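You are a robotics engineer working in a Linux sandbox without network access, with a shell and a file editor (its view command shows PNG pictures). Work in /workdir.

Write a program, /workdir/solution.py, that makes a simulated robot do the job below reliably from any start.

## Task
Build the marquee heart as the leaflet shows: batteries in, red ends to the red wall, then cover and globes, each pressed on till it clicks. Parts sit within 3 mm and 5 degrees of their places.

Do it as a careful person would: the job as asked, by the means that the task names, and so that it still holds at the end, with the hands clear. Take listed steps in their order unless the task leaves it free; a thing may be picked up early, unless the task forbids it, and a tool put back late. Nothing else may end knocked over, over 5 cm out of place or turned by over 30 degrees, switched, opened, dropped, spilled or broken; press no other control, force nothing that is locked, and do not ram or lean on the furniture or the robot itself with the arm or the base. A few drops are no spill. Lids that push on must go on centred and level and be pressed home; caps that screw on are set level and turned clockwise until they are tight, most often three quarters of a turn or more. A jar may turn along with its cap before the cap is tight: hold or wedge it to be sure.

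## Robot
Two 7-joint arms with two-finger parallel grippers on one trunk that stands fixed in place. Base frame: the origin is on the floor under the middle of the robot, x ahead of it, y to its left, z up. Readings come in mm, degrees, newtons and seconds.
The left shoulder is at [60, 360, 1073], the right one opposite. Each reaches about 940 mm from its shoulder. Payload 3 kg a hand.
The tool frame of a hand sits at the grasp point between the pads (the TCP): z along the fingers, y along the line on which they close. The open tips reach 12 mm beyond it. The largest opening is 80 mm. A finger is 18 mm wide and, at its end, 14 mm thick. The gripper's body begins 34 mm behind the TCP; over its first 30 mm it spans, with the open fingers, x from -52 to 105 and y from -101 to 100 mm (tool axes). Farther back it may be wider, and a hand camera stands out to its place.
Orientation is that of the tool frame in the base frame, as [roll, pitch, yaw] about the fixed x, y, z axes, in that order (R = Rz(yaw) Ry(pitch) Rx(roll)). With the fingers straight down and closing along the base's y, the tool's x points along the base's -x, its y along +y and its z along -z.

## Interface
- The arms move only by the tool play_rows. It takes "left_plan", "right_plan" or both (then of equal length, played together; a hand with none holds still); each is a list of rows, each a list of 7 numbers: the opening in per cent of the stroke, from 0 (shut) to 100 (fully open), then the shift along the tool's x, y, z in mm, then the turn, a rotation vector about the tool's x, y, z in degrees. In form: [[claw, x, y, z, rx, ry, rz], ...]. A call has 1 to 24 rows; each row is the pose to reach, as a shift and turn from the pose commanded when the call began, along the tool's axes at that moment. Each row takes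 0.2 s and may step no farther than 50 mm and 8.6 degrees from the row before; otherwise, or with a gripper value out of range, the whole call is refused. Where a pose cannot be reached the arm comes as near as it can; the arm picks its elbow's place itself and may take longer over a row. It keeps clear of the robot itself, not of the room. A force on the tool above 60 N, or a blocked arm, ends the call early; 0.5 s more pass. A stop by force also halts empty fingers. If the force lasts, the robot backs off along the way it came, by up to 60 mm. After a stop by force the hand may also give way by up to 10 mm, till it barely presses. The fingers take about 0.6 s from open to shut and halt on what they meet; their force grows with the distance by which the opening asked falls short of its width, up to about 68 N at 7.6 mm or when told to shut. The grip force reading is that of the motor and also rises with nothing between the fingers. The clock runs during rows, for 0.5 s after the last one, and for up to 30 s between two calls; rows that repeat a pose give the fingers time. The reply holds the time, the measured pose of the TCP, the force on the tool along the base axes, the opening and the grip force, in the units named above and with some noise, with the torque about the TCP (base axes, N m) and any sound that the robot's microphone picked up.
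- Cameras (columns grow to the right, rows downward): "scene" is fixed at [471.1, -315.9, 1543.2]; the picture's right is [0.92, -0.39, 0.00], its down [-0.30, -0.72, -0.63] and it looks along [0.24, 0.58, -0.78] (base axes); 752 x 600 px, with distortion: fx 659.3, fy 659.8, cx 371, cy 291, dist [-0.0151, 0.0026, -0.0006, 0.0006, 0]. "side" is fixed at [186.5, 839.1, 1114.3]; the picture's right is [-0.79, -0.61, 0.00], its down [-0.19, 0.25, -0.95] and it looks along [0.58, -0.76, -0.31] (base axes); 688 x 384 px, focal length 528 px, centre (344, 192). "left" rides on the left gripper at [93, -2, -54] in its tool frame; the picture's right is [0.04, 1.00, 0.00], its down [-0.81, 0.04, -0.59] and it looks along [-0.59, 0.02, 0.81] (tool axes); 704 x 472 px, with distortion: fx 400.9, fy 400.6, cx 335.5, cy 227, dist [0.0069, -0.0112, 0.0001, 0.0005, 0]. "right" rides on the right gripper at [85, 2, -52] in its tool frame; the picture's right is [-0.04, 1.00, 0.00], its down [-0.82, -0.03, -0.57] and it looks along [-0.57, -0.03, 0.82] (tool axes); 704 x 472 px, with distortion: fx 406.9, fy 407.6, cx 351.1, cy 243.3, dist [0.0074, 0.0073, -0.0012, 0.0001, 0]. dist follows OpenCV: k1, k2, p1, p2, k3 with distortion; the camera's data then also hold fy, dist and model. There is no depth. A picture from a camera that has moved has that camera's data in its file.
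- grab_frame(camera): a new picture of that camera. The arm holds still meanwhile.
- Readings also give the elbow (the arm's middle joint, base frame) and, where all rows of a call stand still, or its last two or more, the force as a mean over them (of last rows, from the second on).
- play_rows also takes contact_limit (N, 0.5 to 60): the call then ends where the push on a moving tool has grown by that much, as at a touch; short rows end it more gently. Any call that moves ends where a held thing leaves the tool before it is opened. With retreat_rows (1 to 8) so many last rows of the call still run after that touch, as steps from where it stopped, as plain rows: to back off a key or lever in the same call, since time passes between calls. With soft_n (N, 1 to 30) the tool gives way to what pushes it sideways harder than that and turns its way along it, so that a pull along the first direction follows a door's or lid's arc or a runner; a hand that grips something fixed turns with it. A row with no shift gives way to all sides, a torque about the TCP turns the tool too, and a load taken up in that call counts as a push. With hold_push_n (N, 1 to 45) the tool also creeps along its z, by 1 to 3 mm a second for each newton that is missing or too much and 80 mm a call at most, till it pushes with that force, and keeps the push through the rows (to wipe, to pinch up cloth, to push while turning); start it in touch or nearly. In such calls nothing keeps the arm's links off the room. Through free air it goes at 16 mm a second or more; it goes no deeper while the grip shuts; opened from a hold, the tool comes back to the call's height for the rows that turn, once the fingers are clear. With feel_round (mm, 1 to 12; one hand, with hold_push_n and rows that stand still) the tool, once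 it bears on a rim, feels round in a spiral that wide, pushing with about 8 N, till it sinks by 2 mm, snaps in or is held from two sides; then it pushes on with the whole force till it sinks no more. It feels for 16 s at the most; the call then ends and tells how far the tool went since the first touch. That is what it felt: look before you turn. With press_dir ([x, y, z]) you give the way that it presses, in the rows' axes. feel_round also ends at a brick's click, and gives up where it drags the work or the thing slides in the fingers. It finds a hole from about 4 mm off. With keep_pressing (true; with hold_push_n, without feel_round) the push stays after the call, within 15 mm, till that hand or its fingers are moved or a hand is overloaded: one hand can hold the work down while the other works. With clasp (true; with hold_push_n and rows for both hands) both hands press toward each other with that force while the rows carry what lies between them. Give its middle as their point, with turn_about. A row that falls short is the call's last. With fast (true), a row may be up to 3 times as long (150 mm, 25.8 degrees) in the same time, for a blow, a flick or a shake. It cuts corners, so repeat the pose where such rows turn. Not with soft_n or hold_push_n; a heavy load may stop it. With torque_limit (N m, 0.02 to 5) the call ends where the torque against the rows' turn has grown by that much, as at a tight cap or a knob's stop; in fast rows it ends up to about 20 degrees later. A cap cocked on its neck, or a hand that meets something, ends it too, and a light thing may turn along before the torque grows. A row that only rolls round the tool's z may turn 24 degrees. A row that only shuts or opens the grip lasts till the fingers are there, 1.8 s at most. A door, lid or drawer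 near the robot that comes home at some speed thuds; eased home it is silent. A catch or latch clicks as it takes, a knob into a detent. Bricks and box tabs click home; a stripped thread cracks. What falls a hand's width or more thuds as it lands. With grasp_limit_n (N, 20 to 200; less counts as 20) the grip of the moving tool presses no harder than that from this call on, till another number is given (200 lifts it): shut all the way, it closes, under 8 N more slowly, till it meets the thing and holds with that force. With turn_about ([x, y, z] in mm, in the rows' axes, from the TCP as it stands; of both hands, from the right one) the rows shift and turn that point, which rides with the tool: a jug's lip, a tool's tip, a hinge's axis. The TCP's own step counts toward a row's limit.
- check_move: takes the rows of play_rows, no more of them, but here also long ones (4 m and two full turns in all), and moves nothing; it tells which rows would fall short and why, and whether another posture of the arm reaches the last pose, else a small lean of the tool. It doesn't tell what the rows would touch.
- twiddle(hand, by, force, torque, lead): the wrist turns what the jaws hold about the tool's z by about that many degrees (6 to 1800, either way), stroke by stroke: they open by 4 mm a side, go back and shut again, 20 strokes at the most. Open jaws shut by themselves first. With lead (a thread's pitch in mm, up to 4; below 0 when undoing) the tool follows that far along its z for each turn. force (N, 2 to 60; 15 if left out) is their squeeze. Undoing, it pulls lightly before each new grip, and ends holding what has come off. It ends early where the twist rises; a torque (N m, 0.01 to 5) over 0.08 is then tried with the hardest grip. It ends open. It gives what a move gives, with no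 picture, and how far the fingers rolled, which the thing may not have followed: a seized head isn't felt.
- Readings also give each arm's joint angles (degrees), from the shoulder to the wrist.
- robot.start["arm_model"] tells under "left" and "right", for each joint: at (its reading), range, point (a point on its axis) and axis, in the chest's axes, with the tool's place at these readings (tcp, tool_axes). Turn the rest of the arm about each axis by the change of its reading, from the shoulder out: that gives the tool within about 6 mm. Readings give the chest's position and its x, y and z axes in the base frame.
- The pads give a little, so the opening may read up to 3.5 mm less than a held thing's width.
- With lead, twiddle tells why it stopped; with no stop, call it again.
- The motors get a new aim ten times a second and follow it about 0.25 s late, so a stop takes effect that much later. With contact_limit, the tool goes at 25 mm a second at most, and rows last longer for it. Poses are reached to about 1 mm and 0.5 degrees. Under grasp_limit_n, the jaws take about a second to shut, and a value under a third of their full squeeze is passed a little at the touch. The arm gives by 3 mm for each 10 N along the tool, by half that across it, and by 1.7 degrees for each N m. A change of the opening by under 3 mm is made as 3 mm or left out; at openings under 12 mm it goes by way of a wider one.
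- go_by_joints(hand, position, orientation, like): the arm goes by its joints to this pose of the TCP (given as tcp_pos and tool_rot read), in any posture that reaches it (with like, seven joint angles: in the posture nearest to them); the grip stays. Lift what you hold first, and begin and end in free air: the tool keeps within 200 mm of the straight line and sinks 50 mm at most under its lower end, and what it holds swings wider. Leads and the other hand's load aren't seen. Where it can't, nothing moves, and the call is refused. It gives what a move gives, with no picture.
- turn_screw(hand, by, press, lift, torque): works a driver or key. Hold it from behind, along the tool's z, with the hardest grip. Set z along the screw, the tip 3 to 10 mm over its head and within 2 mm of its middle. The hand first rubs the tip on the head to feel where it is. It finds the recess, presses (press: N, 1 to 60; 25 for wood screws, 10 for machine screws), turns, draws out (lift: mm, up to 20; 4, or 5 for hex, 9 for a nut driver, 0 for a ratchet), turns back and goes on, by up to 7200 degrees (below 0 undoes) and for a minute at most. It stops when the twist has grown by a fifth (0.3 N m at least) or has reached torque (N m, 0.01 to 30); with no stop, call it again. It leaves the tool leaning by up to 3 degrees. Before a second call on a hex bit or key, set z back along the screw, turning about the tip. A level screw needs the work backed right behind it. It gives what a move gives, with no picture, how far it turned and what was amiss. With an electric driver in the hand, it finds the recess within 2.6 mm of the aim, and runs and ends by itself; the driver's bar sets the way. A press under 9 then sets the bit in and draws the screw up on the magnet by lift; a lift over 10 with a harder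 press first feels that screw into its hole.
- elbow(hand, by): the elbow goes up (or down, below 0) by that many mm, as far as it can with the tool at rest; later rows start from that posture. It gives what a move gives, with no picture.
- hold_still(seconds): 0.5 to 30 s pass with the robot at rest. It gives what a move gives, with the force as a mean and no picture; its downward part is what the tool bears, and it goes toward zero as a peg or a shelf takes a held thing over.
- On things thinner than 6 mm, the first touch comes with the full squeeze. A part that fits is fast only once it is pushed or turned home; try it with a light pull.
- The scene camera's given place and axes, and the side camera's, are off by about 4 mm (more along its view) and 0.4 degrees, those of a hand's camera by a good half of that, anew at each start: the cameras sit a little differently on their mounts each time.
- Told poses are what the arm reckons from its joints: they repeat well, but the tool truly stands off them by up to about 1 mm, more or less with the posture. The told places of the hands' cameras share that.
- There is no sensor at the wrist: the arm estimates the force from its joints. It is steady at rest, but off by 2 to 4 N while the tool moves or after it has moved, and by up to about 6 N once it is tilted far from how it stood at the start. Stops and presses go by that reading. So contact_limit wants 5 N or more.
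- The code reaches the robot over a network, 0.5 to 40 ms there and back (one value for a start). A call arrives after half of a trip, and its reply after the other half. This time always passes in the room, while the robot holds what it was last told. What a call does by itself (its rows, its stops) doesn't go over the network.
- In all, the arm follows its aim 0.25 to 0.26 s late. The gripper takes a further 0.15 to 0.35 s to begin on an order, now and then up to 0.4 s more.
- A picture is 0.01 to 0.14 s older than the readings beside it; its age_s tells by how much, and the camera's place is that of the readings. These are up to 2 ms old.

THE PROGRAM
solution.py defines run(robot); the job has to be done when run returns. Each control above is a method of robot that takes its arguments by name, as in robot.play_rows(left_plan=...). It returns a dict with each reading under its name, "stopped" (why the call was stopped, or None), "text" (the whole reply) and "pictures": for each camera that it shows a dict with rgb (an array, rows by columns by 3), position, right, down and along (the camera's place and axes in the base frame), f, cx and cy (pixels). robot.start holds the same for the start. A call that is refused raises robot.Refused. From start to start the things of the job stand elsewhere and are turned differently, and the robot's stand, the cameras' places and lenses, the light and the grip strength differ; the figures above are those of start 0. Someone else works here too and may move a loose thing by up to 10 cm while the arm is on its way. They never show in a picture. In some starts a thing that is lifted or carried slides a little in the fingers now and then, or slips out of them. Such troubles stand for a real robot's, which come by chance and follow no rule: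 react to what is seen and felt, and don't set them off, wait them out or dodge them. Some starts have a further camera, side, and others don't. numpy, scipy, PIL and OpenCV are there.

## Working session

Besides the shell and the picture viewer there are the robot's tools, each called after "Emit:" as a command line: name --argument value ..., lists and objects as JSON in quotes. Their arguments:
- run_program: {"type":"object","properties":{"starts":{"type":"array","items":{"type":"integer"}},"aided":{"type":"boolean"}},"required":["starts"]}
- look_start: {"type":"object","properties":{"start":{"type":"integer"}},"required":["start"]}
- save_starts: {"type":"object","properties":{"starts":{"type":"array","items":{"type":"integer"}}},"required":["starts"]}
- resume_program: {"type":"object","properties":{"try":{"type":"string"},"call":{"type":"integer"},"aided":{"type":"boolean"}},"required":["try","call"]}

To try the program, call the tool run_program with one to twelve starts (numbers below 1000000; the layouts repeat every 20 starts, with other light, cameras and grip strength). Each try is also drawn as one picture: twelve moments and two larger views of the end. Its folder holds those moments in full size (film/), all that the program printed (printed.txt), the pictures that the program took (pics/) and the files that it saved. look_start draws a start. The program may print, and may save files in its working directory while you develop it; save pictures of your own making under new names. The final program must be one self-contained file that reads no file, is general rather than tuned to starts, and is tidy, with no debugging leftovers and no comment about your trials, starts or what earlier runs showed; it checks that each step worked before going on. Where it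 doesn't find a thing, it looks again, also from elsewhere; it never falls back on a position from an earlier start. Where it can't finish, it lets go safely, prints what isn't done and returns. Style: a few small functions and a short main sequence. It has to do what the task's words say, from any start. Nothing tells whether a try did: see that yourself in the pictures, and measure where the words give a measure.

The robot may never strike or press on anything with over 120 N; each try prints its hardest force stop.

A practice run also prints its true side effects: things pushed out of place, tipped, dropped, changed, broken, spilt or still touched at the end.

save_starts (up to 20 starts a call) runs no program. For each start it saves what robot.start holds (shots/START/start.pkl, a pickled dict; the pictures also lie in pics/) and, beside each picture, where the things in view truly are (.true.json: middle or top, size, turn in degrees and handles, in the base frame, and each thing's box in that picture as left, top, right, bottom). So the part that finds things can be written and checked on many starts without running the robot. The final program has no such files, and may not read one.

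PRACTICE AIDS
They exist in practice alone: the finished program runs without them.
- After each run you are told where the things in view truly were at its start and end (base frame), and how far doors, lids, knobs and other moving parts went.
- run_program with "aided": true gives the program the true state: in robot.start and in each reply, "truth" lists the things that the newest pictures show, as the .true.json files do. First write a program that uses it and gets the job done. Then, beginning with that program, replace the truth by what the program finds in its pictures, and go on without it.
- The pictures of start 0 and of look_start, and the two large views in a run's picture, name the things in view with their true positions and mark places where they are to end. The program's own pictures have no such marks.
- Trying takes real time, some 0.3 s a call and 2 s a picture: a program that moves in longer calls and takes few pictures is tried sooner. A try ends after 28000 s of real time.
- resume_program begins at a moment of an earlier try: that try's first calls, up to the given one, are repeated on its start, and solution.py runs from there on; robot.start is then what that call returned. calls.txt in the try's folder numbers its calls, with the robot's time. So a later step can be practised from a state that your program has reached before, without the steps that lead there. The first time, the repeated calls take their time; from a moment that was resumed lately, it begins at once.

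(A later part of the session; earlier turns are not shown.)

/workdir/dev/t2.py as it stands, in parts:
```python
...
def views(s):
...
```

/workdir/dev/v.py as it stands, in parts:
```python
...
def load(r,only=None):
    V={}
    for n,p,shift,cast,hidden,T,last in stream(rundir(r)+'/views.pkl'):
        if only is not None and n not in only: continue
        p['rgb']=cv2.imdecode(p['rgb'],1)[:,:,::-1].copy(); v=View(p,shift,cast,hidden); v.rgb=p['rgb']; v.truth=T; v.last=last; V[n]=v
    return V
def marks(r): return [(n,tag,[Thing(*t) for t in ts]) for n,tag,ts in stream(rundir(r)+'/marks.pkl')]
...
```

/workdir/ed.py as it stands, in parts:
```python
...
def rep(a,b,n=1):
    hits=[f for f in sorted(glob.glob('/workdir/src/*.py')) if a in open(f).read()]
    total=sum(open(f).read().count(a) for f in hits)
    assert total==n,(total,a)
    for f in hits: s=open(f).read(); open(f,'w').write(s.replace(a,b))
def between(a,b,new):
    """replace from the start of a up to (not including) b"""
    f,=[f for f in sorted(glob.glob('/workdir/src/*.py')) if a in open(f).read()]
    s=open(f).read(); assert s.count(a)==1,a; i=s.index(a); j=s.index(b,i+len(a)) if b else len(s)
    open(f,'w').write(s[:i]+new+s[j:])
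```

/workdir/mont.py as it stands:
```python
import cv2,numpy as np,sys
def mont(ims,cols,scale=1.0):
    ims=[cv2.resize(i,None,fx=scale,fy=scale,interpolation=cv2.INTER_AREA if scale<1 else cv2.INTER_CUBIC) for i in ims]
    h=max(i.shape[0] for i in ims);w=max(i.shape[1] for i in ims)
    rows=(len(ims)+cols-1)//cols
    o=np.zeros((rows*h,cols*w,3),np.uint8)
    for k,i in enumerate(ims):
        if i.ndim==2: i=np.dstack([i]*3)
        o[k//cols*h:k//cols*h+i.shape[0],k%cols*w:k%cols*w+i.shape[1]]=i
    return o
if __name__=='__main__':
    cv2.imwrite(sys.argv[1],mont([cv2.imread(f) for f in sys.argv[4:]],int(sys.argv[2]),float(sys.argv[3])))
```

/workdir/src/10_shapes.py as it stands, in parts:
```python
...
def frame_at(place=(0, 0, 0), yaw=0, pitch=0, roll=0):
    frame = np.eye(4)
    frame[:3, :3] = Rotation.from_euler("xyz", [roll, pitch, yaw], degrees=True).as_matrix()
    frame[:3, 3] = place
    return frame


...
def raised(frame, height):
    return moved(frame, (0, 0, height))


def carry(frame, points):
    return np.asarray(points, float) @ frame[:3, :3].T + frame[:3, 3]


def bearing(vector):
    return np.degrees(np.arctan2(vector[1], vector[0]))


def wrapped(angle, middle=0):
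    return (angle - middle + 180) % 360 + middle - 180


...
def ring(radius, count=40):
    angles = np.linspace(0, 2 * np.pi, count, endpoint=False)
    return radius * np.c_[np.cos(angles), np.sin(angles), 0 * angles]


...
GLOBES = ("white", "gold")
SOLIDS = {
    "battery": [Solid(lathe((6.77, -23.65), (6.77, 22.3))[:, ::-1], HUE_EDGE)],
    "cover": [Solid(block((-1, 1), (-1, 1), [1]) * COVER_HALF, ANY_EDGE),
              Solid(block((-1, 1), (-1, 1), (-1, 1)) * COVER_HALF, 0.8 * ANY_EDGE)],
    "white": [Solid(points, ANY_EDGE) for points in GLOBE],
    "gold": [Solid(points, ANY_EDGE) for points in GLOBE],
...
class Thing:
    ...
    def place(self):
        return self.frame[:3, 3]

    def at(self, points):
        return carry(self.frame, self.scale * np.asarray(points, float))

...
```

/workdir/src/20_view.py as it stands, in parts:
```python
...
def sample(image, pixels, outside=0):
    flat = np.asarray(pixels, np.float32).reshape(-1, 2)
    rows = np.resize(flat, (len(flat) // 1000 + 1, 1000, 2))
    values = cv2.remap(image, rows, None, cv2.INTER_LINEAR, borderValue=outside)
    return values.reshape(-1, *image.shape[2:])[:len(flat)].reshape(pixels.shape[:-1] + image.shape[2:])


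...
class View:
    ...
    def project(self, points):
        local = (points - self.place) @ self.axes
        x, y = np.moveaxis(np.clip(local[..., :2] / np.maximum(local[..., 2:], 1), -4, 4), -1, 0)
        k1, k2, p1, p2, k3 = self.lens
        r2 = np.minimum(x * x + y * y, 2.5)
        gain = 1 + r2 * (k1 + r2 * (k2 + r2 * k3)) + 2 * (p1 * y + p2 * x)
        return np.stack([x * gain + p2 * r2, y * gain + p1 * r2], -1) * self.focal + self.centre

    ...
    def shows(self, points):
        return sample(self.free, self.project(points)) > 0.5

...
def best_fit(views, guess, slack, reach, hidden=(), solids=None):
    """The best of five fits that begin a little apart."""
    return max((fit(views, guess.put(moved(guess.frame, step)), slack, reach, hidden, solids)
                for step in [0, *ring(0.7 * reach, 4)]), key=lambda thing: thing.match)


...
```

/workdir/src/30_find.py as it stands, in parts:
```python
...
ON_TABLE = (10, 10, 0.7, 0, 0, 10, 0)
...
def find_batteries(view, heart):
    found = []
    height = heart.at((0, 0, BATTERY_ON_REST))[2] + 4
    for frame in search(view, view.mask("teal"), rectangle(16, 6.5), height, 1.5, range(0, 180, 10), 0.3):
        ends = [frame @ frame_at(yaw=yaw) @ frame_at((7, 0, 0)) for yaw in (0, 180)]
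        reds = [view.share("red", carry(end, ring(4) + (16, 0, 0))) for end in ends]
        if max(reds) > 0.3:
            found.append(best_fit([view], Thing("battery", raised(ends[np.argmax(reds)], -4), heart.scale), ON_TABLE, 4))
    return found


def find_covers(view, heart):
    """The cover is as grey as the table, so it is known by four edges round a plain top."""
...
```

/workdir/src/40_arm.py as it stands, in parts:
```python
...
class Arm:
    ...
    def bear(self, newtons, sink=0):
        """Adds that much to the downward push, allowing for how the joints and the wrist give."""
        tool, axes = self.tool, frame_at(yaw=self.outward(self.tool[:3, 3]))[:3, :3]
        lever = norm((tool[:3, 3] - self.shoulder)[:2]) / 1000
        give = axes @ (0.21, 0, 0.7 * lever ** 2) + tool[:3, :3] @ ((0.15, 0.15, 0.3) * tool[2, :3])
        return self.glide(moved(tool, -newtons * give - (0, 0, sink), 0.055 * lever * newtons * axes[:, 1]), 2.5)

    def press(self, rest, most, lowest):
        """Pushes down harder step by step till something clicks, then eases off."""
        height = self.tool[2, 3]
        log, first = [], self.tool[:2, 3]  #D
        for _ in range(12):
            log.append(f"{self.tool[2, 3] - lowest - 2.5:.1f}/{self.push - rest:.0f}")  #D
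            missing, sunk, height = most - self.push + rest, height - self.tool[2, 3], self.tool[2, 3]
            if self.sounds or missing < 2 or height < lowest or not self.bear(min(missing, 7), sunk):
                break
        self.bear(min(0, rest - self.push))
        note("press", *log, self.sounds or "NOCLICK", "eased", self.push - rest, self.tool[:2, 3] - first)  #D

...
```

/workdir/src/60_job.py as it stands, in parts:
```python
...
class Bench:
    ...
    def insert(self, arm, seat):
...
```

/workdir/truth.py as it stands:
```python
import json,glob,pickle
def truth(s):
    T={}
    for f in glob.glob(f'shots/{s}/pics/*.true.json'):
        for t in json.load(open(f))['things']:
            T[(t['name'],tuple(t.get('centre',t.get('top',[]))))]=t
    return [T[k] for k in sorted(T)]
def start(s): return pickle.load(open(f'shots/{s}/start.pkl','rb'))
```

```bash
cd /workdir && cat src/60_job.py dev/debug.py build.py ed.py dev/sum.py; ls; ls src dev
```

```text
# ---------------------------------------------------------------- the job

TRAVEL = 105  # the height above the table at which a hand crosses it
HARDEST_PUSH = 52
STATIONS = [(690, 210, 1150), (520, 380, 1130), (740, 60, 1060), (720, 480, 1080), (560, 120, 1060)]
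ENTRY = {"battery": 10.5, "cover": RIM_TOP + 3.5 - FLOOR, "white": PEG_TOP - DISC_TOP, "gold": PEG_TOP - DISC_TOP}
RESTING = {"battery": BATTERY_ON_REST, "cover": COVER_HALF[2], "white": GLOBE_IN_HOLDER, "gold": GLOBE_IN_HOLDER}
Seat = namedtuple("Seat", "name kind place")
SEATS = ([Seat(f"battery {i + 1}", "battery", tuple(bay)) for i, bay in enumerate(BAYS)]
         + [Seat("cover", "cover", tuple(COVER_SEAT))]
         + [Seat(f"{colour} globe {i + 1}", colour, tuple(socket + (0, 0, DISC_TOP + NECK)))
            for first, colour in enumerate(GLOBES) for i, socket in enumerate(SOCKETS[first::2])])


class Bench:
    def __init__(self, robot):
        self.arms = [Arm(robot, "left"), Arm(robot, "right")]
        self.heart, self.loose, self.done = None, [], []

    def seated(self, seat):
        return Thing(seat.kind, self.heart.frame @ frame_at(self.heart.scale * np.array(seat.place)), self.heart.scale)

    def park(self, arm):
        parked = hand_at((560, 560 * arm.sign, 1130), 30 * arm.sign, 20)
        if norm((parked - arm.tool)[:3, 3]) > 20:
            arm.travel(parked, 880)

    def go(self, arm, goal):
        self.park(next(other for other in self.arms if other is not arm))
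        arm.travel(goal, self.heart.place[2] + TRAVEL if self.heart else 0)

    def look_at(self, arm, place, height, aside=0):
        heading = arm.outward(place)
        tool = hand_at(place + (0, 0, height), heading, 28) @ frame_at((0, aside, 0))
        while arm.stretch(tool) > 690:
            tool = moved(tool, carry(frame_at(yaw=heading), (-10, 0, 0)))
        self.go(arm, tool)
        return arm.look()

    def nearer(self, place):
        return min(self.arms, key=lambda arm: norm(place - arm.shoulder))

    def measure_heart(self, heart):
        """Gets the kit's size and the table's height from two closer views."""
        views = [self.look_at(self.nearer(heart.place), heart.place, 180, aside) for aside in (80, -80)]
        heart = best_fit(views[:1], heart, (20, 20, 30, 0, 0, 5, 0), 12)
        for reach in (8, 2):
            heart = fit(views, heart, (20, 20, 30, 0, 0, 5, 0.1), reach)
        note("measured", heart, views=views)  #D
        return heart if heart.match > 0.6 else None

    def lacking(self, kind):
        needed = sum(seat.kind == kind and seat not in self.done for seat in SEATS)
        return needed - sum(part.kind == kind for part in self.loose)

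    def spot(self, view, kinds):
        """Brings the list of loose parts up to date with what this view shows."""
        finders = {FINDERS[kind] for kind in kinds}
        found = [thing for finder in finders for thing in finder(view, self.heart)
                 if not any(seat.kind == thing.kind and norm(thing.place - self.seated(seat).place) < 20 for seat in self.done)]
        self.loose = distinct(self.loose + found)

    def survey(self):
        """Looks from one station after another till the heart and all loose parts are found."""
        heart, views, self.loose = None, [], []
        for (x, y, z), arm in product(STATIONS, self.arms):
            station = hand_at((x, y * arm.sign, z), 0, 33)
            self.go(arm, station)
            views.append(arm.look())
            if not heart and self.heart:
                heart = find_heart(views[-1], self.heart.place[2], self.heart.scale, 0)
            elif not heart:
                heart = find_heart(views[-1], 740, 1.0, 25)
                heart = heart and self.measure_heart(heart)
            self.heart = heart or self.heart
            while heart and views:
                last = views[-1]  #D
                self.spot(views.pop(), [kind for kind in FINDERS if self.lacking(kind) > 0])
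                note("survey", *self.loose, views=[last])  #D
            if heart and all(self.lacking(kind) <= 0 for kind in FINDERS):
                return
        if not heart:
            raise Miss("the heart is not to be seen")

    def relief(self, without=None):
        return Relief(self.heart, self.loose + [self.seated(seat) for seat in self.done if seat.kind != "battery"], without)

    def choose(self, seat):
        """The part for this seat that also leaves the other seats of its kind a part in reach."""
        seats = [seat] + [other for other in SEATS if other.kind == seat.kind and other not in [seat, *self.done]]
        parts = [part for part in self.loose if part.kind == seat.kind][:len(seats)]
        if not parts:
            raise Miss("no such part is to be seen")
        relief = self.relief()
        places = [options(self.arms, self.seated(seat), relief) for seat in seats]
        plans = {part: [joined(picks, place) for place in places]
                 for part in parts for picks in [options(self.arms, part, self.relief(part))]}
        order = min(permutations(parts), key=lambda order: sum(plans[part][i].cost for i, part in enumerate(order)))
        return order[0], plans[order[0]][0]

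    def close_look(self, part, plan):
        """Looks at the part twice on the way down to it and tells where it truly is."""
        arm, held = plan.arm, inv(plan.pick) @ part.frame
        arm.opening = FULL_OPEN
        self.go(arm, raised(plan.pick, 75))
        views = [arm.look()]
        found = [thing for thing in distinct(FINDERS[part.kind](views[0], self.heart))
                 if thing.kind == part.kind and norm(thing.place - part.place) < 15]
        note("near", *found, views=views)  #D
        if not found:
            raise Miss("the part is no longer there")
        part = part.put(lined_up(part, found[0].frame))
        arm.move(raised(part.frame @ inv(held), 28), 20)
        views.append(arm.look())
        free = best_fit(views, part, (5, 5, 5, 0, 0, 5 * (part.kind not in GLOBES), 0), 1.5, solids=SOLIDS[part.kind][:1])  #D
        ray = part.place - views[1].place
        part = part.put(moved(part.frame, ray * (self.heart.at((0, 0, RESTING[part.kind]))[2] - part.place[2]) / ray[2]))
        part = best_fit(views[1:], part, (5, 5, 0, 0, 0, 5 * (part.kind not in GLOBES), 0), 2, solids=SOLIDS[part.kind][:1])
        note("pick", part, (free.place[2] - self.heart.place[2]) / part.scale, views=views)  #D
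        if part.match < 0.6 or norm(turn_between(part.frame @ inv(held), plan.pick)) > 12:
            raise Miss("the part has moved")
        return part, part.frame @ inv(held)

    def pick(self, part, plan):
        arm = plan.arm
        self.loose.remove(part)
        part, tool = self.close_look(part, plan)
        width = width_of(part, tool)
        arm.grip(width + 8)
        arm.move(tool, 5, contact_limit=12)
        arm.settle(tool)
        held = inv(arm.tool) @ part.frame
        held[1, 3] = 0
        arm.grip(0)
        note("width", arm.reading("grip_width"), width)  #D
        if not -5 < arm.reading("grip_width") - width < 2:
            arm.grip(width + 8)
            raise Miss("the jaws did not close on the part")
        arm.held = part.put(held)
        arm.move(raised(arm.tool, 20), 7)

    def track_heart(self, view, hidden):
        heart = best_fit([view], self.heart, (8, 8, 1, 0, 0, 4, 0), 5,
                         hidden + [cloud for seat in self.done for cloud in self.seated(seat).clouds()])
        note("heart", heart, heart.place - self.heart.place, views=[view])  #D
        if heart.match < 0.6:
            raise Miss("the heart has moved")
        self.heart = heart

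    def aim(self, arm, seat):
        """Brings the held part over its seat, looking at both; gives the tool's frame at the seat."""
        tool = placing(arm, self.seated(seat), self.relief())
        self.go(arm, raised(tool, 45))
        for height in (ENTRY[seat.kind] + 7, ENTRY[seat.kind] + 3):
            view = arm.look()
            held = best_fit([view.within(arm.tool)], arm.held, (3, 0.5, 3, 0.3, 1, 0.3, 0), 4)
            free = best_fit([view.within(arm.tool)], held, (3, 0.5, 3, 0.3, 8, 0.3, 0), 3)  #D
            note("held", held.place, held.place - arm.held.place, held.put(arm.tool @ held.frame), "free", (held.frame[:3, :3] @ turn_between(held.frame, free.frame))[1], free.match, arm.reading("grip_width"), views=[view])  #D
            if held.match < 0.5:
                raise Miss("the part does not show in the hand")
            arm.held = held
            self.track_heart(view, held.put(arm.tool @ held.frame).clouds())
            tool = lined_up(held.put(tool @ held.frame), self.seated(seat).frame) @ inv(held.frame)
            arm.settle(raised(tool, height))
        return tool

    def insert(self, arm, seat):
        tool = self.aim(arm, seat)
        rest, arm.sounds = arm.push, ""
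        short = 6.5 * (seat.name == "battery 2")
        note("goal", tool[:3, 3])  #D
        arm.glide(raised(tool, short), 2, contact_limit=10)
        if not short:
            arm.press(rest, 20, tool[2, 3] - 2.5)
        arm.grip(width_of(arm.held, np.eye(4)) + (2.5 if short else 5))
        arm.held = None
        arm.move(raised(arm.tool, 30), 8)
        if not arm.sounds:
            arm.grip(0)
            top = np.vstack(self.seated(seat).clouds())[:, 2].max()
            tool = hand_on(np.r_[self.seated(seat).place[:2], top], bearing(tool[:, 0]), np.degrees(np.arcsin(tool[2, 0])), 0)
            note("goal", tool[:3, 3])  #D
            arm.settle(raised(tool, 12))
            arm.glide(tool, 2, contact_limit=10)
            arm.press(rest, HARDEST_PUSH, tool[2, 3] - 4)
            arm.move(raised(arm.tool, 25), 8)
        arm.opening = FULL_OPEN
        arm.move(raised(arm.tool, 30), 8)
        view = arm.look()
        self.track_heart(view, self.seated(seat).clouds())
        seen = fit([view], self.seated(seat), (5, 5, 0, 0, 0, 0, 0), 3)
        note("after", arm.sounds, seen, seen.place - self.seated(seat).place, views=[view])  #D

    def install(self, seat):
        for _ in range(3):
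            try:
                if not any(arm.held for arm in self.arms):
                    part, plan = self.choose(seat)
                    note("==", seat.name, plan.arm.side, plan.cost, [(plan.arm.twist(t), plan.arm.stretch(t)) for t in plan[2:]], np.degrees(np.arcsin(plan.pick[2, 0])))  #D
                    assert plan.cost < 1000  #D
                    self.pick(part, plan)
                self.insert(next(arm for arm in self.arms if arm.held), seat)
                return self.done.append(seat)
            except Miss as miss:
                note("MISS", miss)  #D
                for arm in self.arms:
                    if arm.held and ("le" in str(arm.reply["stopped"]) or arm.reading("grip_width") < 8):
                        arm.held = None
                        arm.grip(80)  #D
                        arm.move(raised(arm.tool, 60))  #D
                        note("dropped", views=[arm.look()])  #D
                        self.survey()  #D
                        raise  #D
                self.survey()
        raise Miss(f"{seat.name} did not go in")


def run(robot):
    bench = Bench(robot)
    for arm in bench.arms:
        arm.move(hand_at((560, 330 * arm.sign, 1120), 180, 0))
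    for arm in bench.arms:
        arm.calibrate([hand_at((x, y * arm.sign, 1130), heading * arm.sign, lean)
                       for x, y, heading, lean in ((620, 330, 130, 0), (660, 400, 80, 15), (560, 560, 30, 20))])
    bench.survey()
    for seat in SEATS:
        bench.install(seat)
    for arm in bench.arms:
        bench.park(arm)


# ---- development only
import pickle as _pk, traceback as _tb, time as _time
_LOG = dict(calls=0, t=0, n=0, truth=[], pics=0); _OUT = open("notes.txt", "w")
_NAMES = {'heart': 'marquee heart', 'cover': 'battery cover', 'white': 'white globe', 'gold': 'gold globe', 'battery': 'battery'}
def _fmt(x):
    if isinstance(x, Thing):
        s = f"{x.kind}{_fmt(x.place)} y{bearing(x.frame[:, 0]):.1f} m{x.match:.2f}" + (f" s{x.scale:.3f}" if x.kind == 'heart' else '')
        if abs(x.frame[2, 2]) < .9995: s += f" up{_fmt(x.frame[:3, 2] * 10)}"
        T = [t for t in _LOG['truth'] if t['name'] == _NAMES.get(x.kind) and 'centre' in t]
        if T:
            p = x.at({'heart': (0, 0, 12.75), 'white': (0, 0, -4.93), 'gold': (0, 0, -4.93)}.get(x.kind, (0, 0, 0)))
            t = min(T, key=lambda t: norm(p - t['centre'])); s += f" err{_fmt(p - t['centre'])}"
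        return s
    if isinstance(x, (np.ndarray, list, tuple)) and np.ndim(x): return "[" + " ".join(_fmt(v) for v in x) + "]"
    if isinstance(x, (float, np.floating, np.ndarray)): return f"{x:.2f}" if abs(x) < 1.5 else f"{x:.1f}"
    return str(x)
def note(*a, views=()):
    tags = []
    for v in views:
        tags.append(f"#{v.pic}")
        with open("marks.pkl", "ab") as f: _pk.dump((v.pic, str(a[0]), [(t.kind, t.frame, t.scale, t.match) for t in a if isinstance(t, Thing)]), f)
    print(f"c{_LOG['calls']} t{_LOG['t']:.0f}", *map(_fmt, a), *tags, file=_OUT, flush=True)
_vinit = View.__init__
def _init(self, picture, shift, cast, hidden):
    _vinit(self, picture, shift, cast, hidden); self.pic = _LOG['pics']
    p = dict(picture); p['rgb'] = cv2.imencode('.jpg', p['rgb'][:, :, ::-1], [cv2.IMWRITE_JPEG_QUALITY, 98, cv2.IMWRITE_JPEG_SAMPLING_FACTOR, cv2.IMWRITE_JPEG_SAMPLING_FACTOR_444])[1]
    with open("views.pkl", "ab") as f: _pk.dump((self.pic, p, shift, cast, hidden, _LOG['truth'], _LOG.get('last')), f)
View.__init__ = _init
class _Spy:
    def __init__(s, r): s._r = r; s.start = r.start; s.Refused = r.Refused; s._f = open("moves.txt", "w")
    def __getattr__(s, n):
        def call(**k):
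            r = getattr(s._r, n)(**k); _LOG['calls'] += 1; _LOG['t'] = r.get('t', _LOG['t'])
            if n == 'grab_frame': _LOG['truth'] = r.get('truth') or []; _LOG['pics'] += 1
            else: _LOG['last'] = {a: b for a, b in r.items() if a.startswith(('left_', 'right_'))}
            for h in ('left', 'right'):
                if h + '_plan' in k:
                    print(f"c{_LOG['calls']} t{r['t']}", h[0], len(k[h + '_plan']), _fmt(k[h + '_plan'][-1]), {a: b for a, b in k.items() if 'plan' not in a} or '', '->', *[_fmt(r[h + '_' + q]) for q in ('tcp_pos', 'tool_rot', 'wrist_force', 'grip_width')], 'j7', r[h + '_joint angles'][6], r['stopped'] or '', r.get('heard') or '', file=s._f, flush=True)
            if r.get('heard') not in (None, '', 'snap') or (r.get('stopped') and 'contact_limit' not in k): note('!!', r.get('heard'), r.get('stopped'))
            return r
        return call
_run = run
def run(robot):
    try: _run(_Spy(robot))
    except Exception: note(_tb.format_exc()); print(_tb.format_exc()[-300:])
    note('end cpu', _time.process_time())
import sys,glob,re
s=''.join(open(f).read() for f in sorted(glob.glob('/workdir/src/*.py')))
if 'final' in sys.argv: s=''.join(l for l in s.splitlines(True) if not l.rstrip().endswith('#D'))
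else:
    for f in sys.argv[1:]: s+='\n'+open(f).read()
    s+=open('/workdir/dev/debug.py').read()
compile(s,'s','exec'); open('/workdir/solution.py','w').write(s); print(len(s.splitlines()),'lines')
import glob
def rep(a,b,n=1):
    hits=[f for f in sorted(glob.glob('/workdir/src/*.py')) if a in open(f).read()]
    total=sum(open(f).read().count(a) for f in hits)
    assert total==n,(total,a)
    for f in hits: s=open(f).read(); open(f,'w').write(s.replace(a,b))
def between(a,b,new):
    """replace from the start of a up to (not including) b"""
    f,=[f for f in sorted(glob.glob('/workdir/src/*.py')) if a in open(f).read()]
    s=open(f).read(); assert s.count(a)==1,a; i=s.index(a); j=s.index(b,i+len(a)) if b else len(s)
    open(f,'w').write(s[:i]+new+s[j:])
"""compact summary of runs: python3 dev/sum.py 008 [-v]"""
import sys,glob,re
for d in sorted(glob.glob(f'/workdir/runs/{sys.argv[1]}*'),key=lambda d:int(d.split('start')[1])):
    L=open(d+'/notes.txt').read().splitlines(); T='\n'.join(L)
    f=lambda pat:[float(x) for x in re.findall(pat,T)]
    mn=lambda pat:'%.2f'%min(f(pat),default=-1)
    print(d.split('/')[-1],'snaps',T.count('after snap'),L[-1],'| min match pick',mn(r' pick .* m(\d\S+)'),'held',mn(r' held .*? m([\d.]+)'),'heart',mn(r' heart heart.* m(\d\S+)'),'after',mn(r' after .* m(\d\S+)'),'s',re.findall(r'measured.* s(\S+)',T))
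    seat=''; hi=[]
    for l in L:
        if ' == ' in l: seat=re.sub(r'(\w)\w*( globe)? ?',r'\1',l.split(' == ')[1].split(' left')[0].split(' right')[0]); 
        if re.search(r'MISS|!!|Error|SAY|\*\*',l): print('    ',seat,l[:230])
        if ' press ' in l:
            P=[(float(a),float(b)) for a,b in re.findall(r'(-?[\d.]+)/(-?\d+)',l)]
            j=max([b for a,b in P if a>5.5],default=-9)
            hi.append(f"{seat}:{P[0][0]:.0f}"+(f"J{j:.0f}" if j>-9 else '')+f">{P[-1][0]:.0f}/{P[-1][1]:.0f}"+('x' if 'NOCLICK' in l else ''))
    if '-v' in sys.argv: print('    ',*hi)
build.py
dev
ed.py
mont.py
pics
runs
shots
solution.py
src
start0
tmp
truth.py
dev:
base0.py
c1.py
cam.py
debug.py
fit0.py
m1.py
m2.py
m3.py
m4.py
sum.py
t1.py
t2.py
t3.py
t4.py
t5.py
t6.py
t7.py
t8.py
t9.py
v.py
vv.py

src:
10_shapes.py
20_view.py
30_find.py
40_arm.py
50_plan.py
60_job.py
```

View /workdir/start0/pics/000_scene.png

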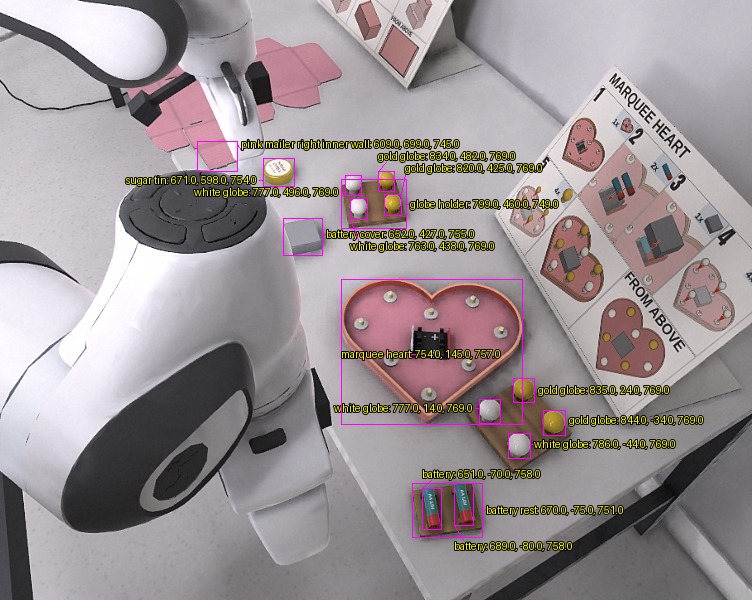

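```bash
cd /workdir && cat dev/v.py dev/vv.py dev/t7.py dev/t9.py; ls runs | tail -20; sed -n 1,60p runs/*start112/notes.txt | cut -c1-220
```

```text
"""python3 dev/v.py RUN cols scale n n:zoom ...  overlay of the marks on the program's pictures"""
import sys; sys.path.insert(0,'/workdir'); sys.path.insert(0,'/workdir/dev')
from t1 import *
def stream(f):
    if not glob.glob(f): return
    with open(f,'rb') as h:
        while True:
            try: yield pickle.load(h)
            except EOFError: return
def rundir(r): return sorted(glob.glob(f'/workdir/runs/*_start{r}'))[-1] if str(r).isdigit() else sorted(glob.glob(f'/workdir/runs/{r}*'))[-1]
def load(r,only=None):
    V={}
    for n,p,shift,cast,hidden,T,last in stream(rundir(r)+'/views.pkl'):
        if only is not None and n not in only: continue
        p['rgb']=cv2.imdecode(p['rgb'],1)[:,:,::-1].copy(); v=View(p,shift,cast,hidden); v.rgb=p['rgb']; v.truth=T; v.last=last; V[n]=v
    return V
def marks(r): return [(n,tag,[Thing(*t) for t in ts]) for n,tag,ts in stream(rundir(r)+'/marks.pkl')]
if __name__=='__main__':
    r=sys.argv[1]; ims=[]; M=marks(r)
    V=load(r,[int(a.split(':')[0]) for a in sys.argv[4:]])
    for a in sys.argv[4:]:
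        n,*z=a.split(':'); v=V[int(n)]; ts=[t for m,tag,x in M if m==int(n) for t in x]
        k=int(z[0].rstrip('n')) if z else 1
        im=draw(v,v.rgb,[] if z and z[0].endswith('n') else ts,k)
        if k>1:
            x,y=(v.project(ts[-1].place)*k).astype(int) if len(z)<2 else (int(z[1])*k,int(z[2])*k); h,w=v.rgb.shape[:2]
            x=int(np.clip(x-w//2,0,im.shape[1]-w)); y=int(np.clip(y-h//2,0,im.shape[0]-h)); im=im[y:y+h,x:x+w].copy()
        cv2.putText(im,n,(4,18),0,.6,(0,0,255),2); ims.append(im)
    cv2.imwrite('/workdir/tmp/a.png',mont(ims,int(sys.argv[2]),float(sys.argv[3])))
"""python3 dev/vv.py cols scale run/n[:zoom[n][:x:y]] ..."""
import sys; sys.path.insert(0,'/workdir/dev')
from v import *
ims=[]
for a in sys.argv[3:]:
    r,a=a.split('/'); n,*z=a.split(':'); v=load(r,[int(n)])[int(n)]; ts=[t for m,tag,x in marks(r) if m==int(n) for t in x]
    k=int(z[0].rstrip('n')) if z else 1
    im=draw(v,v.rgb,[] if z and z[0].endswith('n') else ts,k)
    if k>1:
        c=[t for t in ts if t.kind!='heart'] or ts
        x,y=(v.project(c[-1].place)*k).astype(int) if len(z)<2 else (int(z[1])*k,int(z[2])*k); h,w=440,500
        x=int(np.clip(x-w//2,0,im.shape[1]-w)); y=int(np.clip(y-h//2,0,im.shape[0]-h)); im=im[y:y+h,x:x+w].copy()
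    cv2.putText(im,r+'/'+n,(4,18),0,.6,(0,0,255),2); ims.append(im)
cv2.imwrite('/workdir/tmp/a.png',mont(ims,int(sys.argv[1]),float(sys.argv[2])))
import sys,glob,pickle,time; sys.path.insert(0,'.')
exec(''.join(open(f).read() for f in sorted(glob.glob('src/*.py'))))
from truth import truth,start
def note(*a,**k): pass
class R: pass
def bench(s):
    T=truth(s)+truth(s+20)
    if s<10: T+=[t for l in pickle.load(open(f'runs/005_start4{s}/log.pkl','rb')) for t in l['truth']]
    H=[t for t in T if t['name']=='marquee heart'][0]; sc=H['size'][0]/265
    r=R(); r.start=start(s); b=Bench(r); b.heart=Thing('heart',frame_at(np.array(H['centre'])-[0,0,12.75*sc],H['yaw']),sc)
    K={'battery cover':('cover',11.08),'white globe':('white',30),'gold globe':('gold',30),'battery':('battery',14.3)}
    b.loose=distinct(Thing(K[t['name']][0],frame_at((*t['centre'][:2],b.heart.place[2]+sc*K[t['name']][1]),t['yaw']*('globe' not in t['name'])),sc,1) for t in T if t['name'] in K)
    return b,T
if __name__=='__main__':
  for s in range(20):
    b,T=bench(s); out=[]; t0=time.time()
    for seat in SEATS:
        part,p=b.choose(seat); b.loose.remove(part); b.done.append(seat)
        o=f'{p.arm.side[0]}{p.cost:.0f}'
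        if p.cost>12: o+=f"({seat.name[0]}{seat.name[-1]} l{np.degrees(np.arcsin(p.pick[2,0])):.0f} "+' '.join(f'{p.arm.twist(t):.0f}/{p.arm.stretch(t):.0f}' for t in (p.pick,p.place))+')'
        out.append(o)
    L=[t for t in T if t['name']=='leaflet' and abs(t['centre'][1]-b.heart.place[1])<330]
    print(s,*out,'| leaf',[(int(t['centre'][0]-b.heart.place[0]),int(t['centre'][1]-b.heart.place[1]),int(t['yaw'])) for t in L[:1]])
import sys; sys.path.insert(0,'dev')
from v import *
np.set_printoptions(precision=2)
N={'heart':'marquee heart','cover':'battery cover','white':'white globe','gold':'gold globe','battery':'battery'}
REST={"battery": BATTERY_ON_REST, "cover": COVER_HALF[2], "white": GLOBE_IN_HOLDER, "gold": GLOBE_IN_HOLDER}
E={}
for r in (1,2,3,5,6,100,107,108,109,110,111,112,113):
    V=load(r); M=marks(r)
    for i,(n,tag,ts) in enumerate(M):
        if tag in('heart','measured'): heart=ts[0]
        if tag!='near' or not ts: continue
        t=ts[0]; vs=[V[n],V[n+1]]; T=[x for v in vs for x in v.truth if x['name']==N[t.kind]]
        if not T: continue
        x=min(T,key=lambda x:norm(t.place[:2]-x['centre'][:2])); p=np.array(x['centre'])+(0,0,4.93*heart.scale*(t.kind in GLOBES))
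        if norm(p-t.place)>10: continue
        ray=t.place-vs[0].place; t=t.put(moved(t.frame,ray*(heart.at((0,0,REST[t.kind]))[2]-t.place[2])/ray[2])); yw=5*(t.kind not in GLOBES); S=SOLIDS[t.kind][:1]
        for name,g in dict(two1=best_fit(vs,t,(5,5,1,0,0,yw,0),1.5,solids=S),two03=best_fit(vs,t,(5,5,.3,0,0,yw,0),1.5,solids=S),one03=best_fit(vs[1:],t,(5,5,.3,0,0,yw,0),1.5,solids=S),two03r1=best_fit(vs,t,(5,5,.3,0,0,yw,0),.8,solids=S),twofull=best_fit(vs,t,(5,5,.3,0,0,yw,0),1.5)).items():
            E.setdefault((t.kind,name),[]).append([*(g.place-p),g.match])
for k in sorted(E):
    e=np.array(E[k]); print(k,len(e),'mean',e.mean(0),'sd',e.std(0)[:3],'max',abs(e).max(0)[:3],'min m %.2f'%e[:,3].min())
005_start46
005_start47
005_start48
005_start49
006_start4
007_start4
008_start0
008_start1
008_start2
008_start3
008_start5
008_start6
009_start100
009_start107
009_start108
009_start109
009_start110
009_start111
009_start112
009_start113
c8 t10 shift left [-2.6 0.15 -1.19] [0.17 0.30 0.18] [0.95 1.00 0.97]
c14 t16 shift right [-1.09 -0.60 -1.8] [0.18 0.08 0.16] [1.01 1.00 0.95]
c21 t30 measured heart[703.9 -30.4 732.9] y-101.2 m0.97 s1.052 err[1.9 1.6 0.30] #8 #9
c21 t30 survey white[804.9 178.5 766.4] y0.0 m1.00 err[-0.12 2.5 2.2] white[865.3 190.5 765.3] y-0.0 m1.00 err[-0.66 2.5 1.09] white[853.3 251.0 766.3] y0.0 m1.00 err[0.35 2.0 2.1] gold[792.8 239.1 766.1] y-0.0 m1.00 err
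c23 t35 survey white[804.9 178.5 766.4] y0.0 m1.00 err[-0.12 2.5 2.2] white[865.3 190.5 765.3] y-0.0 m1.00 err[-0.66 2.5 1.09] white[853.3 251.0 766.3] y0.0 m1.00 err[0.35 2.0 2.1] gold[792.8 239.1 766.1] y-0.0 m1.00 err
c23 t35 == battery 1 right 4.0 [[261.5 485.4] [127.4 657.5]] 0.00
c27 t45 near battery[609.3 -248.1 747.2] y110.1 m0.98 err[-0.73 0.85 -0.76] #11
c29 t47 pick battery[609.3 -248.4 747.9] y109.9 m0.86 err[-0.67 0.59 -0.07] 13.2 #11 #12
c35 t53 width 13.3 14.4
c40 t61 held [0.16 -0.19 7.8] [0.18 -0.19 0.03] battery[721.2 -33.9 800.2] y-101.0 m1.00 err[0.17 0.13 0.20] free 0.11 1.00 13.3 #13
c40 t61 heart heart[702.7 -32.4 732.6] y-101.1 m0.94 s1.052 err[0.66 -0.43 -0.01] [-1.28 -2.0 -0.31] #13
c44 t64 held [-0.04 -0.16 8.1] [-0.20 0.03 0.32] battery[720.5 -35.8 772.8] y-101.1 m1.00 err[0.47 0.18 -0.23] free -0.02 1.00 13.3 #14
c44 t64 heart heart[702.7 -32.3 732.6] y-101.1 m0.88 s1.052 err[0.71 -0.30 -0.03] [0.05 0.13 -0.02] #14
c47 t67 goal [720.1 -35.7 763.9]
c52 t73 press 4.5/-1 4.5/6 4.4/13 -0.3/14 snap eased -0.20 [-1.9 -0.70]
c56 t77 heart heart[701.1 -33.4 732.6] y-101.1 m0.98 s1.052 err[1.07 -0.36 -0.04] [-1.6 -1.06 -0.01] #15
c56 t77 after snap battery[718.8 -35.3 755.8] y-101.1 m0.81 err[-0.20 1.7 -0.21] [0.19 1.5 0.00] #15
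c56 t77 == battery 2 right 4.0 [[263.5 525.6] [128.7 631.3]] 0.00
c61 t84 near battery[648.9 -233.9 746.9] y110.3 m0.99 err[-0.13 1.14 -1.10] #16
c63 t86 pick battery[648.6 -233.6 747.6] y110.2 m0.86 err[-0.39 1.36 -0.41] 13.2 #16 #17
c69 t92 width 13.3 14.4
c74 t100 held [-0.27 -0.26 7.8] [-0.65 -0.26 -0.30] battery[690.8 -30.4 801.8] y-101.1 m1.00 err[-0.24 0.57 -0.21] free 0.04 1.00 13.3 #18
c74 t100 heart heart[701.1 -33.3 732.5] y-101.1 m0.97 s1.052 err[1.12 -0.34 -0.09] [0.05 0.03 -0.05] #18
c76 t102 held [0.25 -0.14 7.4] [0.53 0.12 -0.41] battery[690.4 -31.7 773.0] y-101.0 m1.00 err[-0.65 0.30 1.00] free 0.08 0.98 13.3 #19
c76 t102 heart heart[700.9 -33.3 732.7] y-101.1 m0.84 s1.052 err[0.92 -0.28 0.10] [-0.20 0.06 0.19] #19
c79 t104 goal [690.1 -30.9 763.3]
c83 t109 goal [690.2 -31.2 775.1]
c89 t116 press 6.3/8 5.3/13 1.1/18 snap eased -1.30 [0.10 0.00]
c92 t118 heart heart[702.2 -33.5 732.6] y-101.1 m0.98 s1.052 err[1.23 0.47 0.01] [1.31 -0.26 -0.10] #20
c92 t118 after snap battery[691.9 -30.2 755.8] y-101.1 m0.89 err[0.86 1.8 -0.16] [0.35 1.20 0.00] #20
c92 t118 == cover left 1.34 [[130.5 515.7] [20.3 639.9]] 12.0
c97 t127 near cover[604.0 215.2 744.4] y24.9 m0.98 err[0.02 0.20 0.36] #21
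c99 t129 pick cover[604.5 214.7 744.2] y24.7 m0.96 err[0.51 -0.33 0.25] 11.4 #21 #22
c105 t136 width 65.9 66.1
c110 t143 held [0.48 0.34 7.3] [1.04 0.34 -1.9] cover[705.5 -34.9 804.3] y-101.2 m0.91 up[0.62 -0.07 10.0] err[0.51 0.06 2.3] free -0.19 0.88 65.9 #23
c110 t143 heart heart[702.6 -33.2 734.1] y-101.5 m0.91 s1.052 err[1.6 0.85 1.49] [0.38 0.38 1.49] #23
c112 t144 held [0.40 0.19 7.3] [-0.08 -0.16 0.02] cover[705.8 -34.0 781.1] y-101.7 m0.82 up[0.55 -0.10 10.0] err[0.80 0.03 2.1] free 0.02 0.82 65.9 #24
c112 t144 heart heart[702.6 -33.3 734.2] y-101.5 m0.82 s1.052 err[1.6 0.67 1.6] [-0.04 -0.17 0.08] #24
c113 t145 goal [704.2 -33.5 764.8]
c116 t150 press 1.9/6 1.0/11 snap eased -1.20 [0.20 0.00]
c120 t154 heart heart[703.5 -32.7 734.0] y-101.8 m0.95 s1.052 err[1.49 0.31 1.44] [0.93 0.63 -0.13] #25
c120 t154 after snap cover[706.7 -33.6 757.6] y-101.8 m0.93 err[0.66 0.40 0.57] [-0.23 -0.20 -0.00] #25
c120 t154 == white globe 1 left 0.27 [[7.8 651.8] [22.0 531.8]] 24.0
c123 t158 near white[854.4 249.4 767.3] y0.0 m1.00 err[1.35 0.44 3.1] #26
c125 t159 pick white[853.1 248.7 765.2] y0.0 m0.93 err[0.14 -0.31 0.98] 30.9 #26 #27
c130 t164 width 27.8 29.8
c135 t170 held [1.24 0.13 5.1] [1.46 0.13 -0.67] white[622.1 -16.5 821.5] y-12.1 m0.97 err[1.08 -0.53 2.3] free 0.05 0.98 27.8 #28
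c135 t170 heart heart[703.6 -33.3 734.1] y-101.8 m0.89 s1.052 err[1.6 -0.26 1.49] [0.15 -0.57 0.05] #28
c139 t173 held [1.10 0.53 5.3] [-0.14 0.40 0.25] white[621.9 -16.3 791.2] y-11.6 m1.00 err[0.96 -0.26 2.0] free -0.00 1.00 27.8 #29
c139 t173 heart heart[703.6 -33.6 734.7] y-101.8 m0.85 s1.052 err[1.6 -0.64 2.1] [-0.06 -0.38 0.58] #29
c142 t175 goal [618.2 -15.2 779.8]
c147 t181 press 1.7/4 1.6/10 1.5/18 1.4/20 NOCLICK eased 1.30 [-0.40 -0.30]
c150 t185 goal [615.8 -15.3 802.6]
c159 t195 press 2.1/3 1.8/8 1.4/16 1.2/24 0.2/30 snap eased -0.10 [0.40 -0.10]
c162 t198 heart heart[703.4 -32.7 734.2] y-102.0 m0.94 s1.052 err[1.42 0.35 1.6] [-0.16 0.99 -0.51] #30
c162 t198 after snap white[620.4 -15.7 774.8] y-102.0 m0.95 err[0.44 0.32 0.66] [-0.69 -0.49 0.00] #30
c162 t198 == white globe 2 right 0.34 [[21.7 630.0] [15.2 542.2]] 24.0
c166 t206 near white[828.0 -271.9 765.6] y-0.0 m1.00 err[2.0 1.13 1.41] #31
c168 t207 pick white[827.8 -271.8 765.3] y0.0 m1.00 err[1.8 1.16 1.10] 29.7 #31 #32
c173 t213 width 27.8 29.8
```

```bash
cd /workdir && cat > tmp/e1.py <<'EOF'
import sys; sys.path.insert(0,'/workdir')
from ed import *
between('        ends = [frame @ frame_at(yaw=yaw) @ frame_at((7, 0, 0)) for yaw in (0, 180)]','    return found\n\n\ndef find_covers','''        ends = [frame @ frame_at(yaw=yaw) @ frame_at((7, 0, 0)) for yaw in (0, 180)]
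        reds = [sample(view.red - 0.7 * view.yellow, view.project(carry(end, ring(3) + (16, 0, 0)))).mean() for end in ends]
        found.append(best_fit([view], Thing("battery", raised(ends[np.argmax(reds)], -4), heart.scale), ON_TABLE, 4))
''')
rep('''        part = best_fit(views[1:], part, (5, 5, 0, 0, 0, 5 * (part.kind not in GLOBES), 0), 2, solids=SOLIDS[part.kind][:1])''','''        part = best_fit(views[1:], part, (5, 5, 0.3, 0, 0, 5 * (part.kind not in GLOBES), 0), 1.5, solids=SOLIDS[part.kind][:1])''')
rep('if part.match < 0.6 or norm(turn','if part.match < 0.5 or norm(turn')
rep('self.bear(min(missing, 7), sunk)','self.bear(min(missing, 7), min(sunk, 1))')
EOF
python3 tmp/e1.py; cat dev/t1.py | head -40
cat > dev/t10.py <<'EOF'
import sys; sys.path.insert(0,'dev')
from v import *
np.set_printoptions(precision=2)
R=[]
for r in (1,2,3,5,6,100,107,108,109,110,111,112,113):
    V=load(r,range(7,21)); M=marks(r)
    heart=[ts[0] for n,tag,ts in M if tag=='measured'][0]
    for n,v in V.items():
        T=[t for t in v.truth if t['name']=='battery' and t['centre'][2]-heart.place[2]<18]
        F=find_batteries(v,heart)
        for t in T:
            if not v.shows(np.array(t['centre'],float)): continue
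            f=[x for x in F if norm(x.place-t['centre'])<20]
            if not f: print(r,n,'none'); continue
            x=max(f,key=lambda x:x.match)
            d=wrapped(bearing(x.frame[:,0])-t['yaw'])
            red=[sample(v.red-0.7*v.yellow,v.project(x.at(ring(3)+(e,0,3)))).mean() for e in (16,-16)]
            R.append([d,x.match,*red])
            if abs(d)>5 or x.match<.7: print(r,n,'d',d,x.match,red)
R=np.array(R); print(len(R),R.min(0),R.max(0))
EOF
python3 dev/t10.py
```

```text
import sys,glob,pickle,time; sys.path.insert(0,'.')
exec(''.join(open(f).read() for f in sorted(glob.glob('src/[123]*.py'))))
from truth import truth,start
from mont import mont
np.set_printoptions(precision=1,suppress=True,linewidth=170)
def draw(v,rgb,things,k=1):
    im=cv2.resize(rgb[:,:,::-1],None,fx=k,fy=k,interpolation=cv2.INTER_CUBIC)
    e=cv2.resize((v.free-cv2.erode(v.free,np.ones((3,3)))),None,fx=k,fy=k)>.7; im[e]=(0,255,255)
    for t in things:
        for c in t.clouds():
            for p in outline(v,c)[1]: cv2.circle(im,tuple(np.rint((p+.5)*k-.5).astype(int)),0 if k==1 else 1,(255,0,0) if t.match>.5 else (0,0,255),-1)
        cv2.putText(im,f'{t.kind[:2]}{t.match:.2f}',tuple((v.project(t.place)*k).astype(int)),0,.45,(0,90,0),1)
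    return im
if __name__=='__main__':
  if sys.argv[1]=='pads':
    D=[]
    for s in range(40):
        st=start(s)
        for h in ('left','right'):
            p=st['pictures'][h]; r=st[h+'_tool_rot']; tool=frame_at(st[h+'_tcp_pos'],r[2],r[1],r[0])
            d,m=camera_shift(View(p,0,colour_cast(p['rgb']),[]),tool,80); D.append([*d,m])
    D=np.array(D); np.set_printoptions(precision=2); print(D.mean(0),D.std(0),np.sort(D[:,3])[:10])
    for s in range(40,50):
        L=pickle.load(open(f'runs/005_start{s}/log.pkl','rb'))
        for h in ('left','right'):
            D=[]
            for l in L:
                if l['side']!=h: continue
                tool=np.eye(4);tool[:3,:3]=l['rot'];tool[:3,3]=l['pos']
                d,m=camera_shift(View(l['pic'],0,np.ones(3),[]),tool,l['w']); D.append([*d,m])
            print(s,h,np.median(D,0),np.ptp(D,axis=0))
  else:
    ims=[]
    for s in map(int,sys.argv[1:]):
        L=pickle.load(open(f'runs/005_start{s}/log.pkl','rb')); T=truth(s%20)+truth(s%20+20)+[t for l in L for t in l['truth']]
        H=[t for t in T if t['name']=='marquee heart'][0]; sc=H['size'][0]/265
        heart=Thing('heart',frame_at(np.array(H['centre'])-[0,0,12.75*sc],H['yaw']),sc); cal={}
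        for l in L:
            tool=np.eye(4);tool[:3,:3]=l['rot'];tool[:3,3]=l['pos']; p=l['pic']
            if l['side'] not in cal:
3 17 d 179.68216335025159 0.6115702479338843 [np.float32(-0.2028588), np.float32(-0.35211864)]
3 17 d 179.73297467930513 0.6349206349206349 [np.float32(-0.18112646), np.float32(-0.31931853)]
5 12 d 179.96330294265488 0.6641221374045801 [np.float32(-0.017841574), np.float32(-0.3668325)]
6 17 d 179.81460451918076 0.6574074074074074 [np.float32(-0.16470547), np.float32(-0.2848589)]
100 11 d 179.43202447077272 0.6836734693877551 [np.float32(-0.20990613), np.float32(-0.34312314)]
100 11 d 179.59036436766752 0.6632653061224489 [np.float32(-0.24793676), np.float32(-0.3690648)]
100 16 d 179.53597787909337 0.673469387755102 [np.float32(-0.2232439), np.float32(-0.37740943)]
107 11 d 179.83637618965417 0.6507936507936508 [np.float32(-0.16749814), np.float32(-0.29633516)]
107 11 d 179.7667074440895 0.5887096774193549 [np.float32(-0.14867757), np.float32(-0.29324844)]
107 16 d 179.66541947194492 0.664 [np.float32(-0.2025048), np.float32(-0.29740357)]
108 9 d -179.98202348721549 0.6739130434782609 [np.float32(-0.012057871), np.float32(-0.37978378)]
109 12 d 179.76682833400685 0.6692913385826772 [np.float32(-0.10101776), np.float32(-0.31388807)]
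109 12 d 179.80380857436217 0.6666666666666666 [np.float32(-0.17206827), np.float32(-0.26113552)]
109 17 d 179.9906665746883 0.6198347107438017 [np.float32(-0.16576044), np.float32(-0.24282618)]
110 17 d 179.95783881033753 0.6597938144329897 [np.float32(-0.12977168), np.float32(-0.2233284)]
111 9 none
111 11 d -179.67854616361865 0.6116504854368932 [np.float32(-0.25423884), np.float32(-0.24781819)]
111 14 d -179.69131018517623 0.6274509803921569 [np.float32(-0.25813073), np.float32(-0.24663648)]
111 18 d 179.92765202260074 0.7053571428571429 [np.float32(-0.45729703), np.float32(-0.16541135)]
111 18 d -179.65281952529085 0.6923076923076923 [np.float32(-0.3606987), np.float32(-0.1468973)]
137 [-179.98    0.59   -0.46   -0.67] [179.99   1.     1.54  -0.12]
```

```bash
cd /workdir && python3 dev/vv.py 3 0.9 100/11:3n 107/11:3n 111/18:3n:350:200 109/12:3n 5/12:3n 3/17:3n
```

```text
(no output)
```

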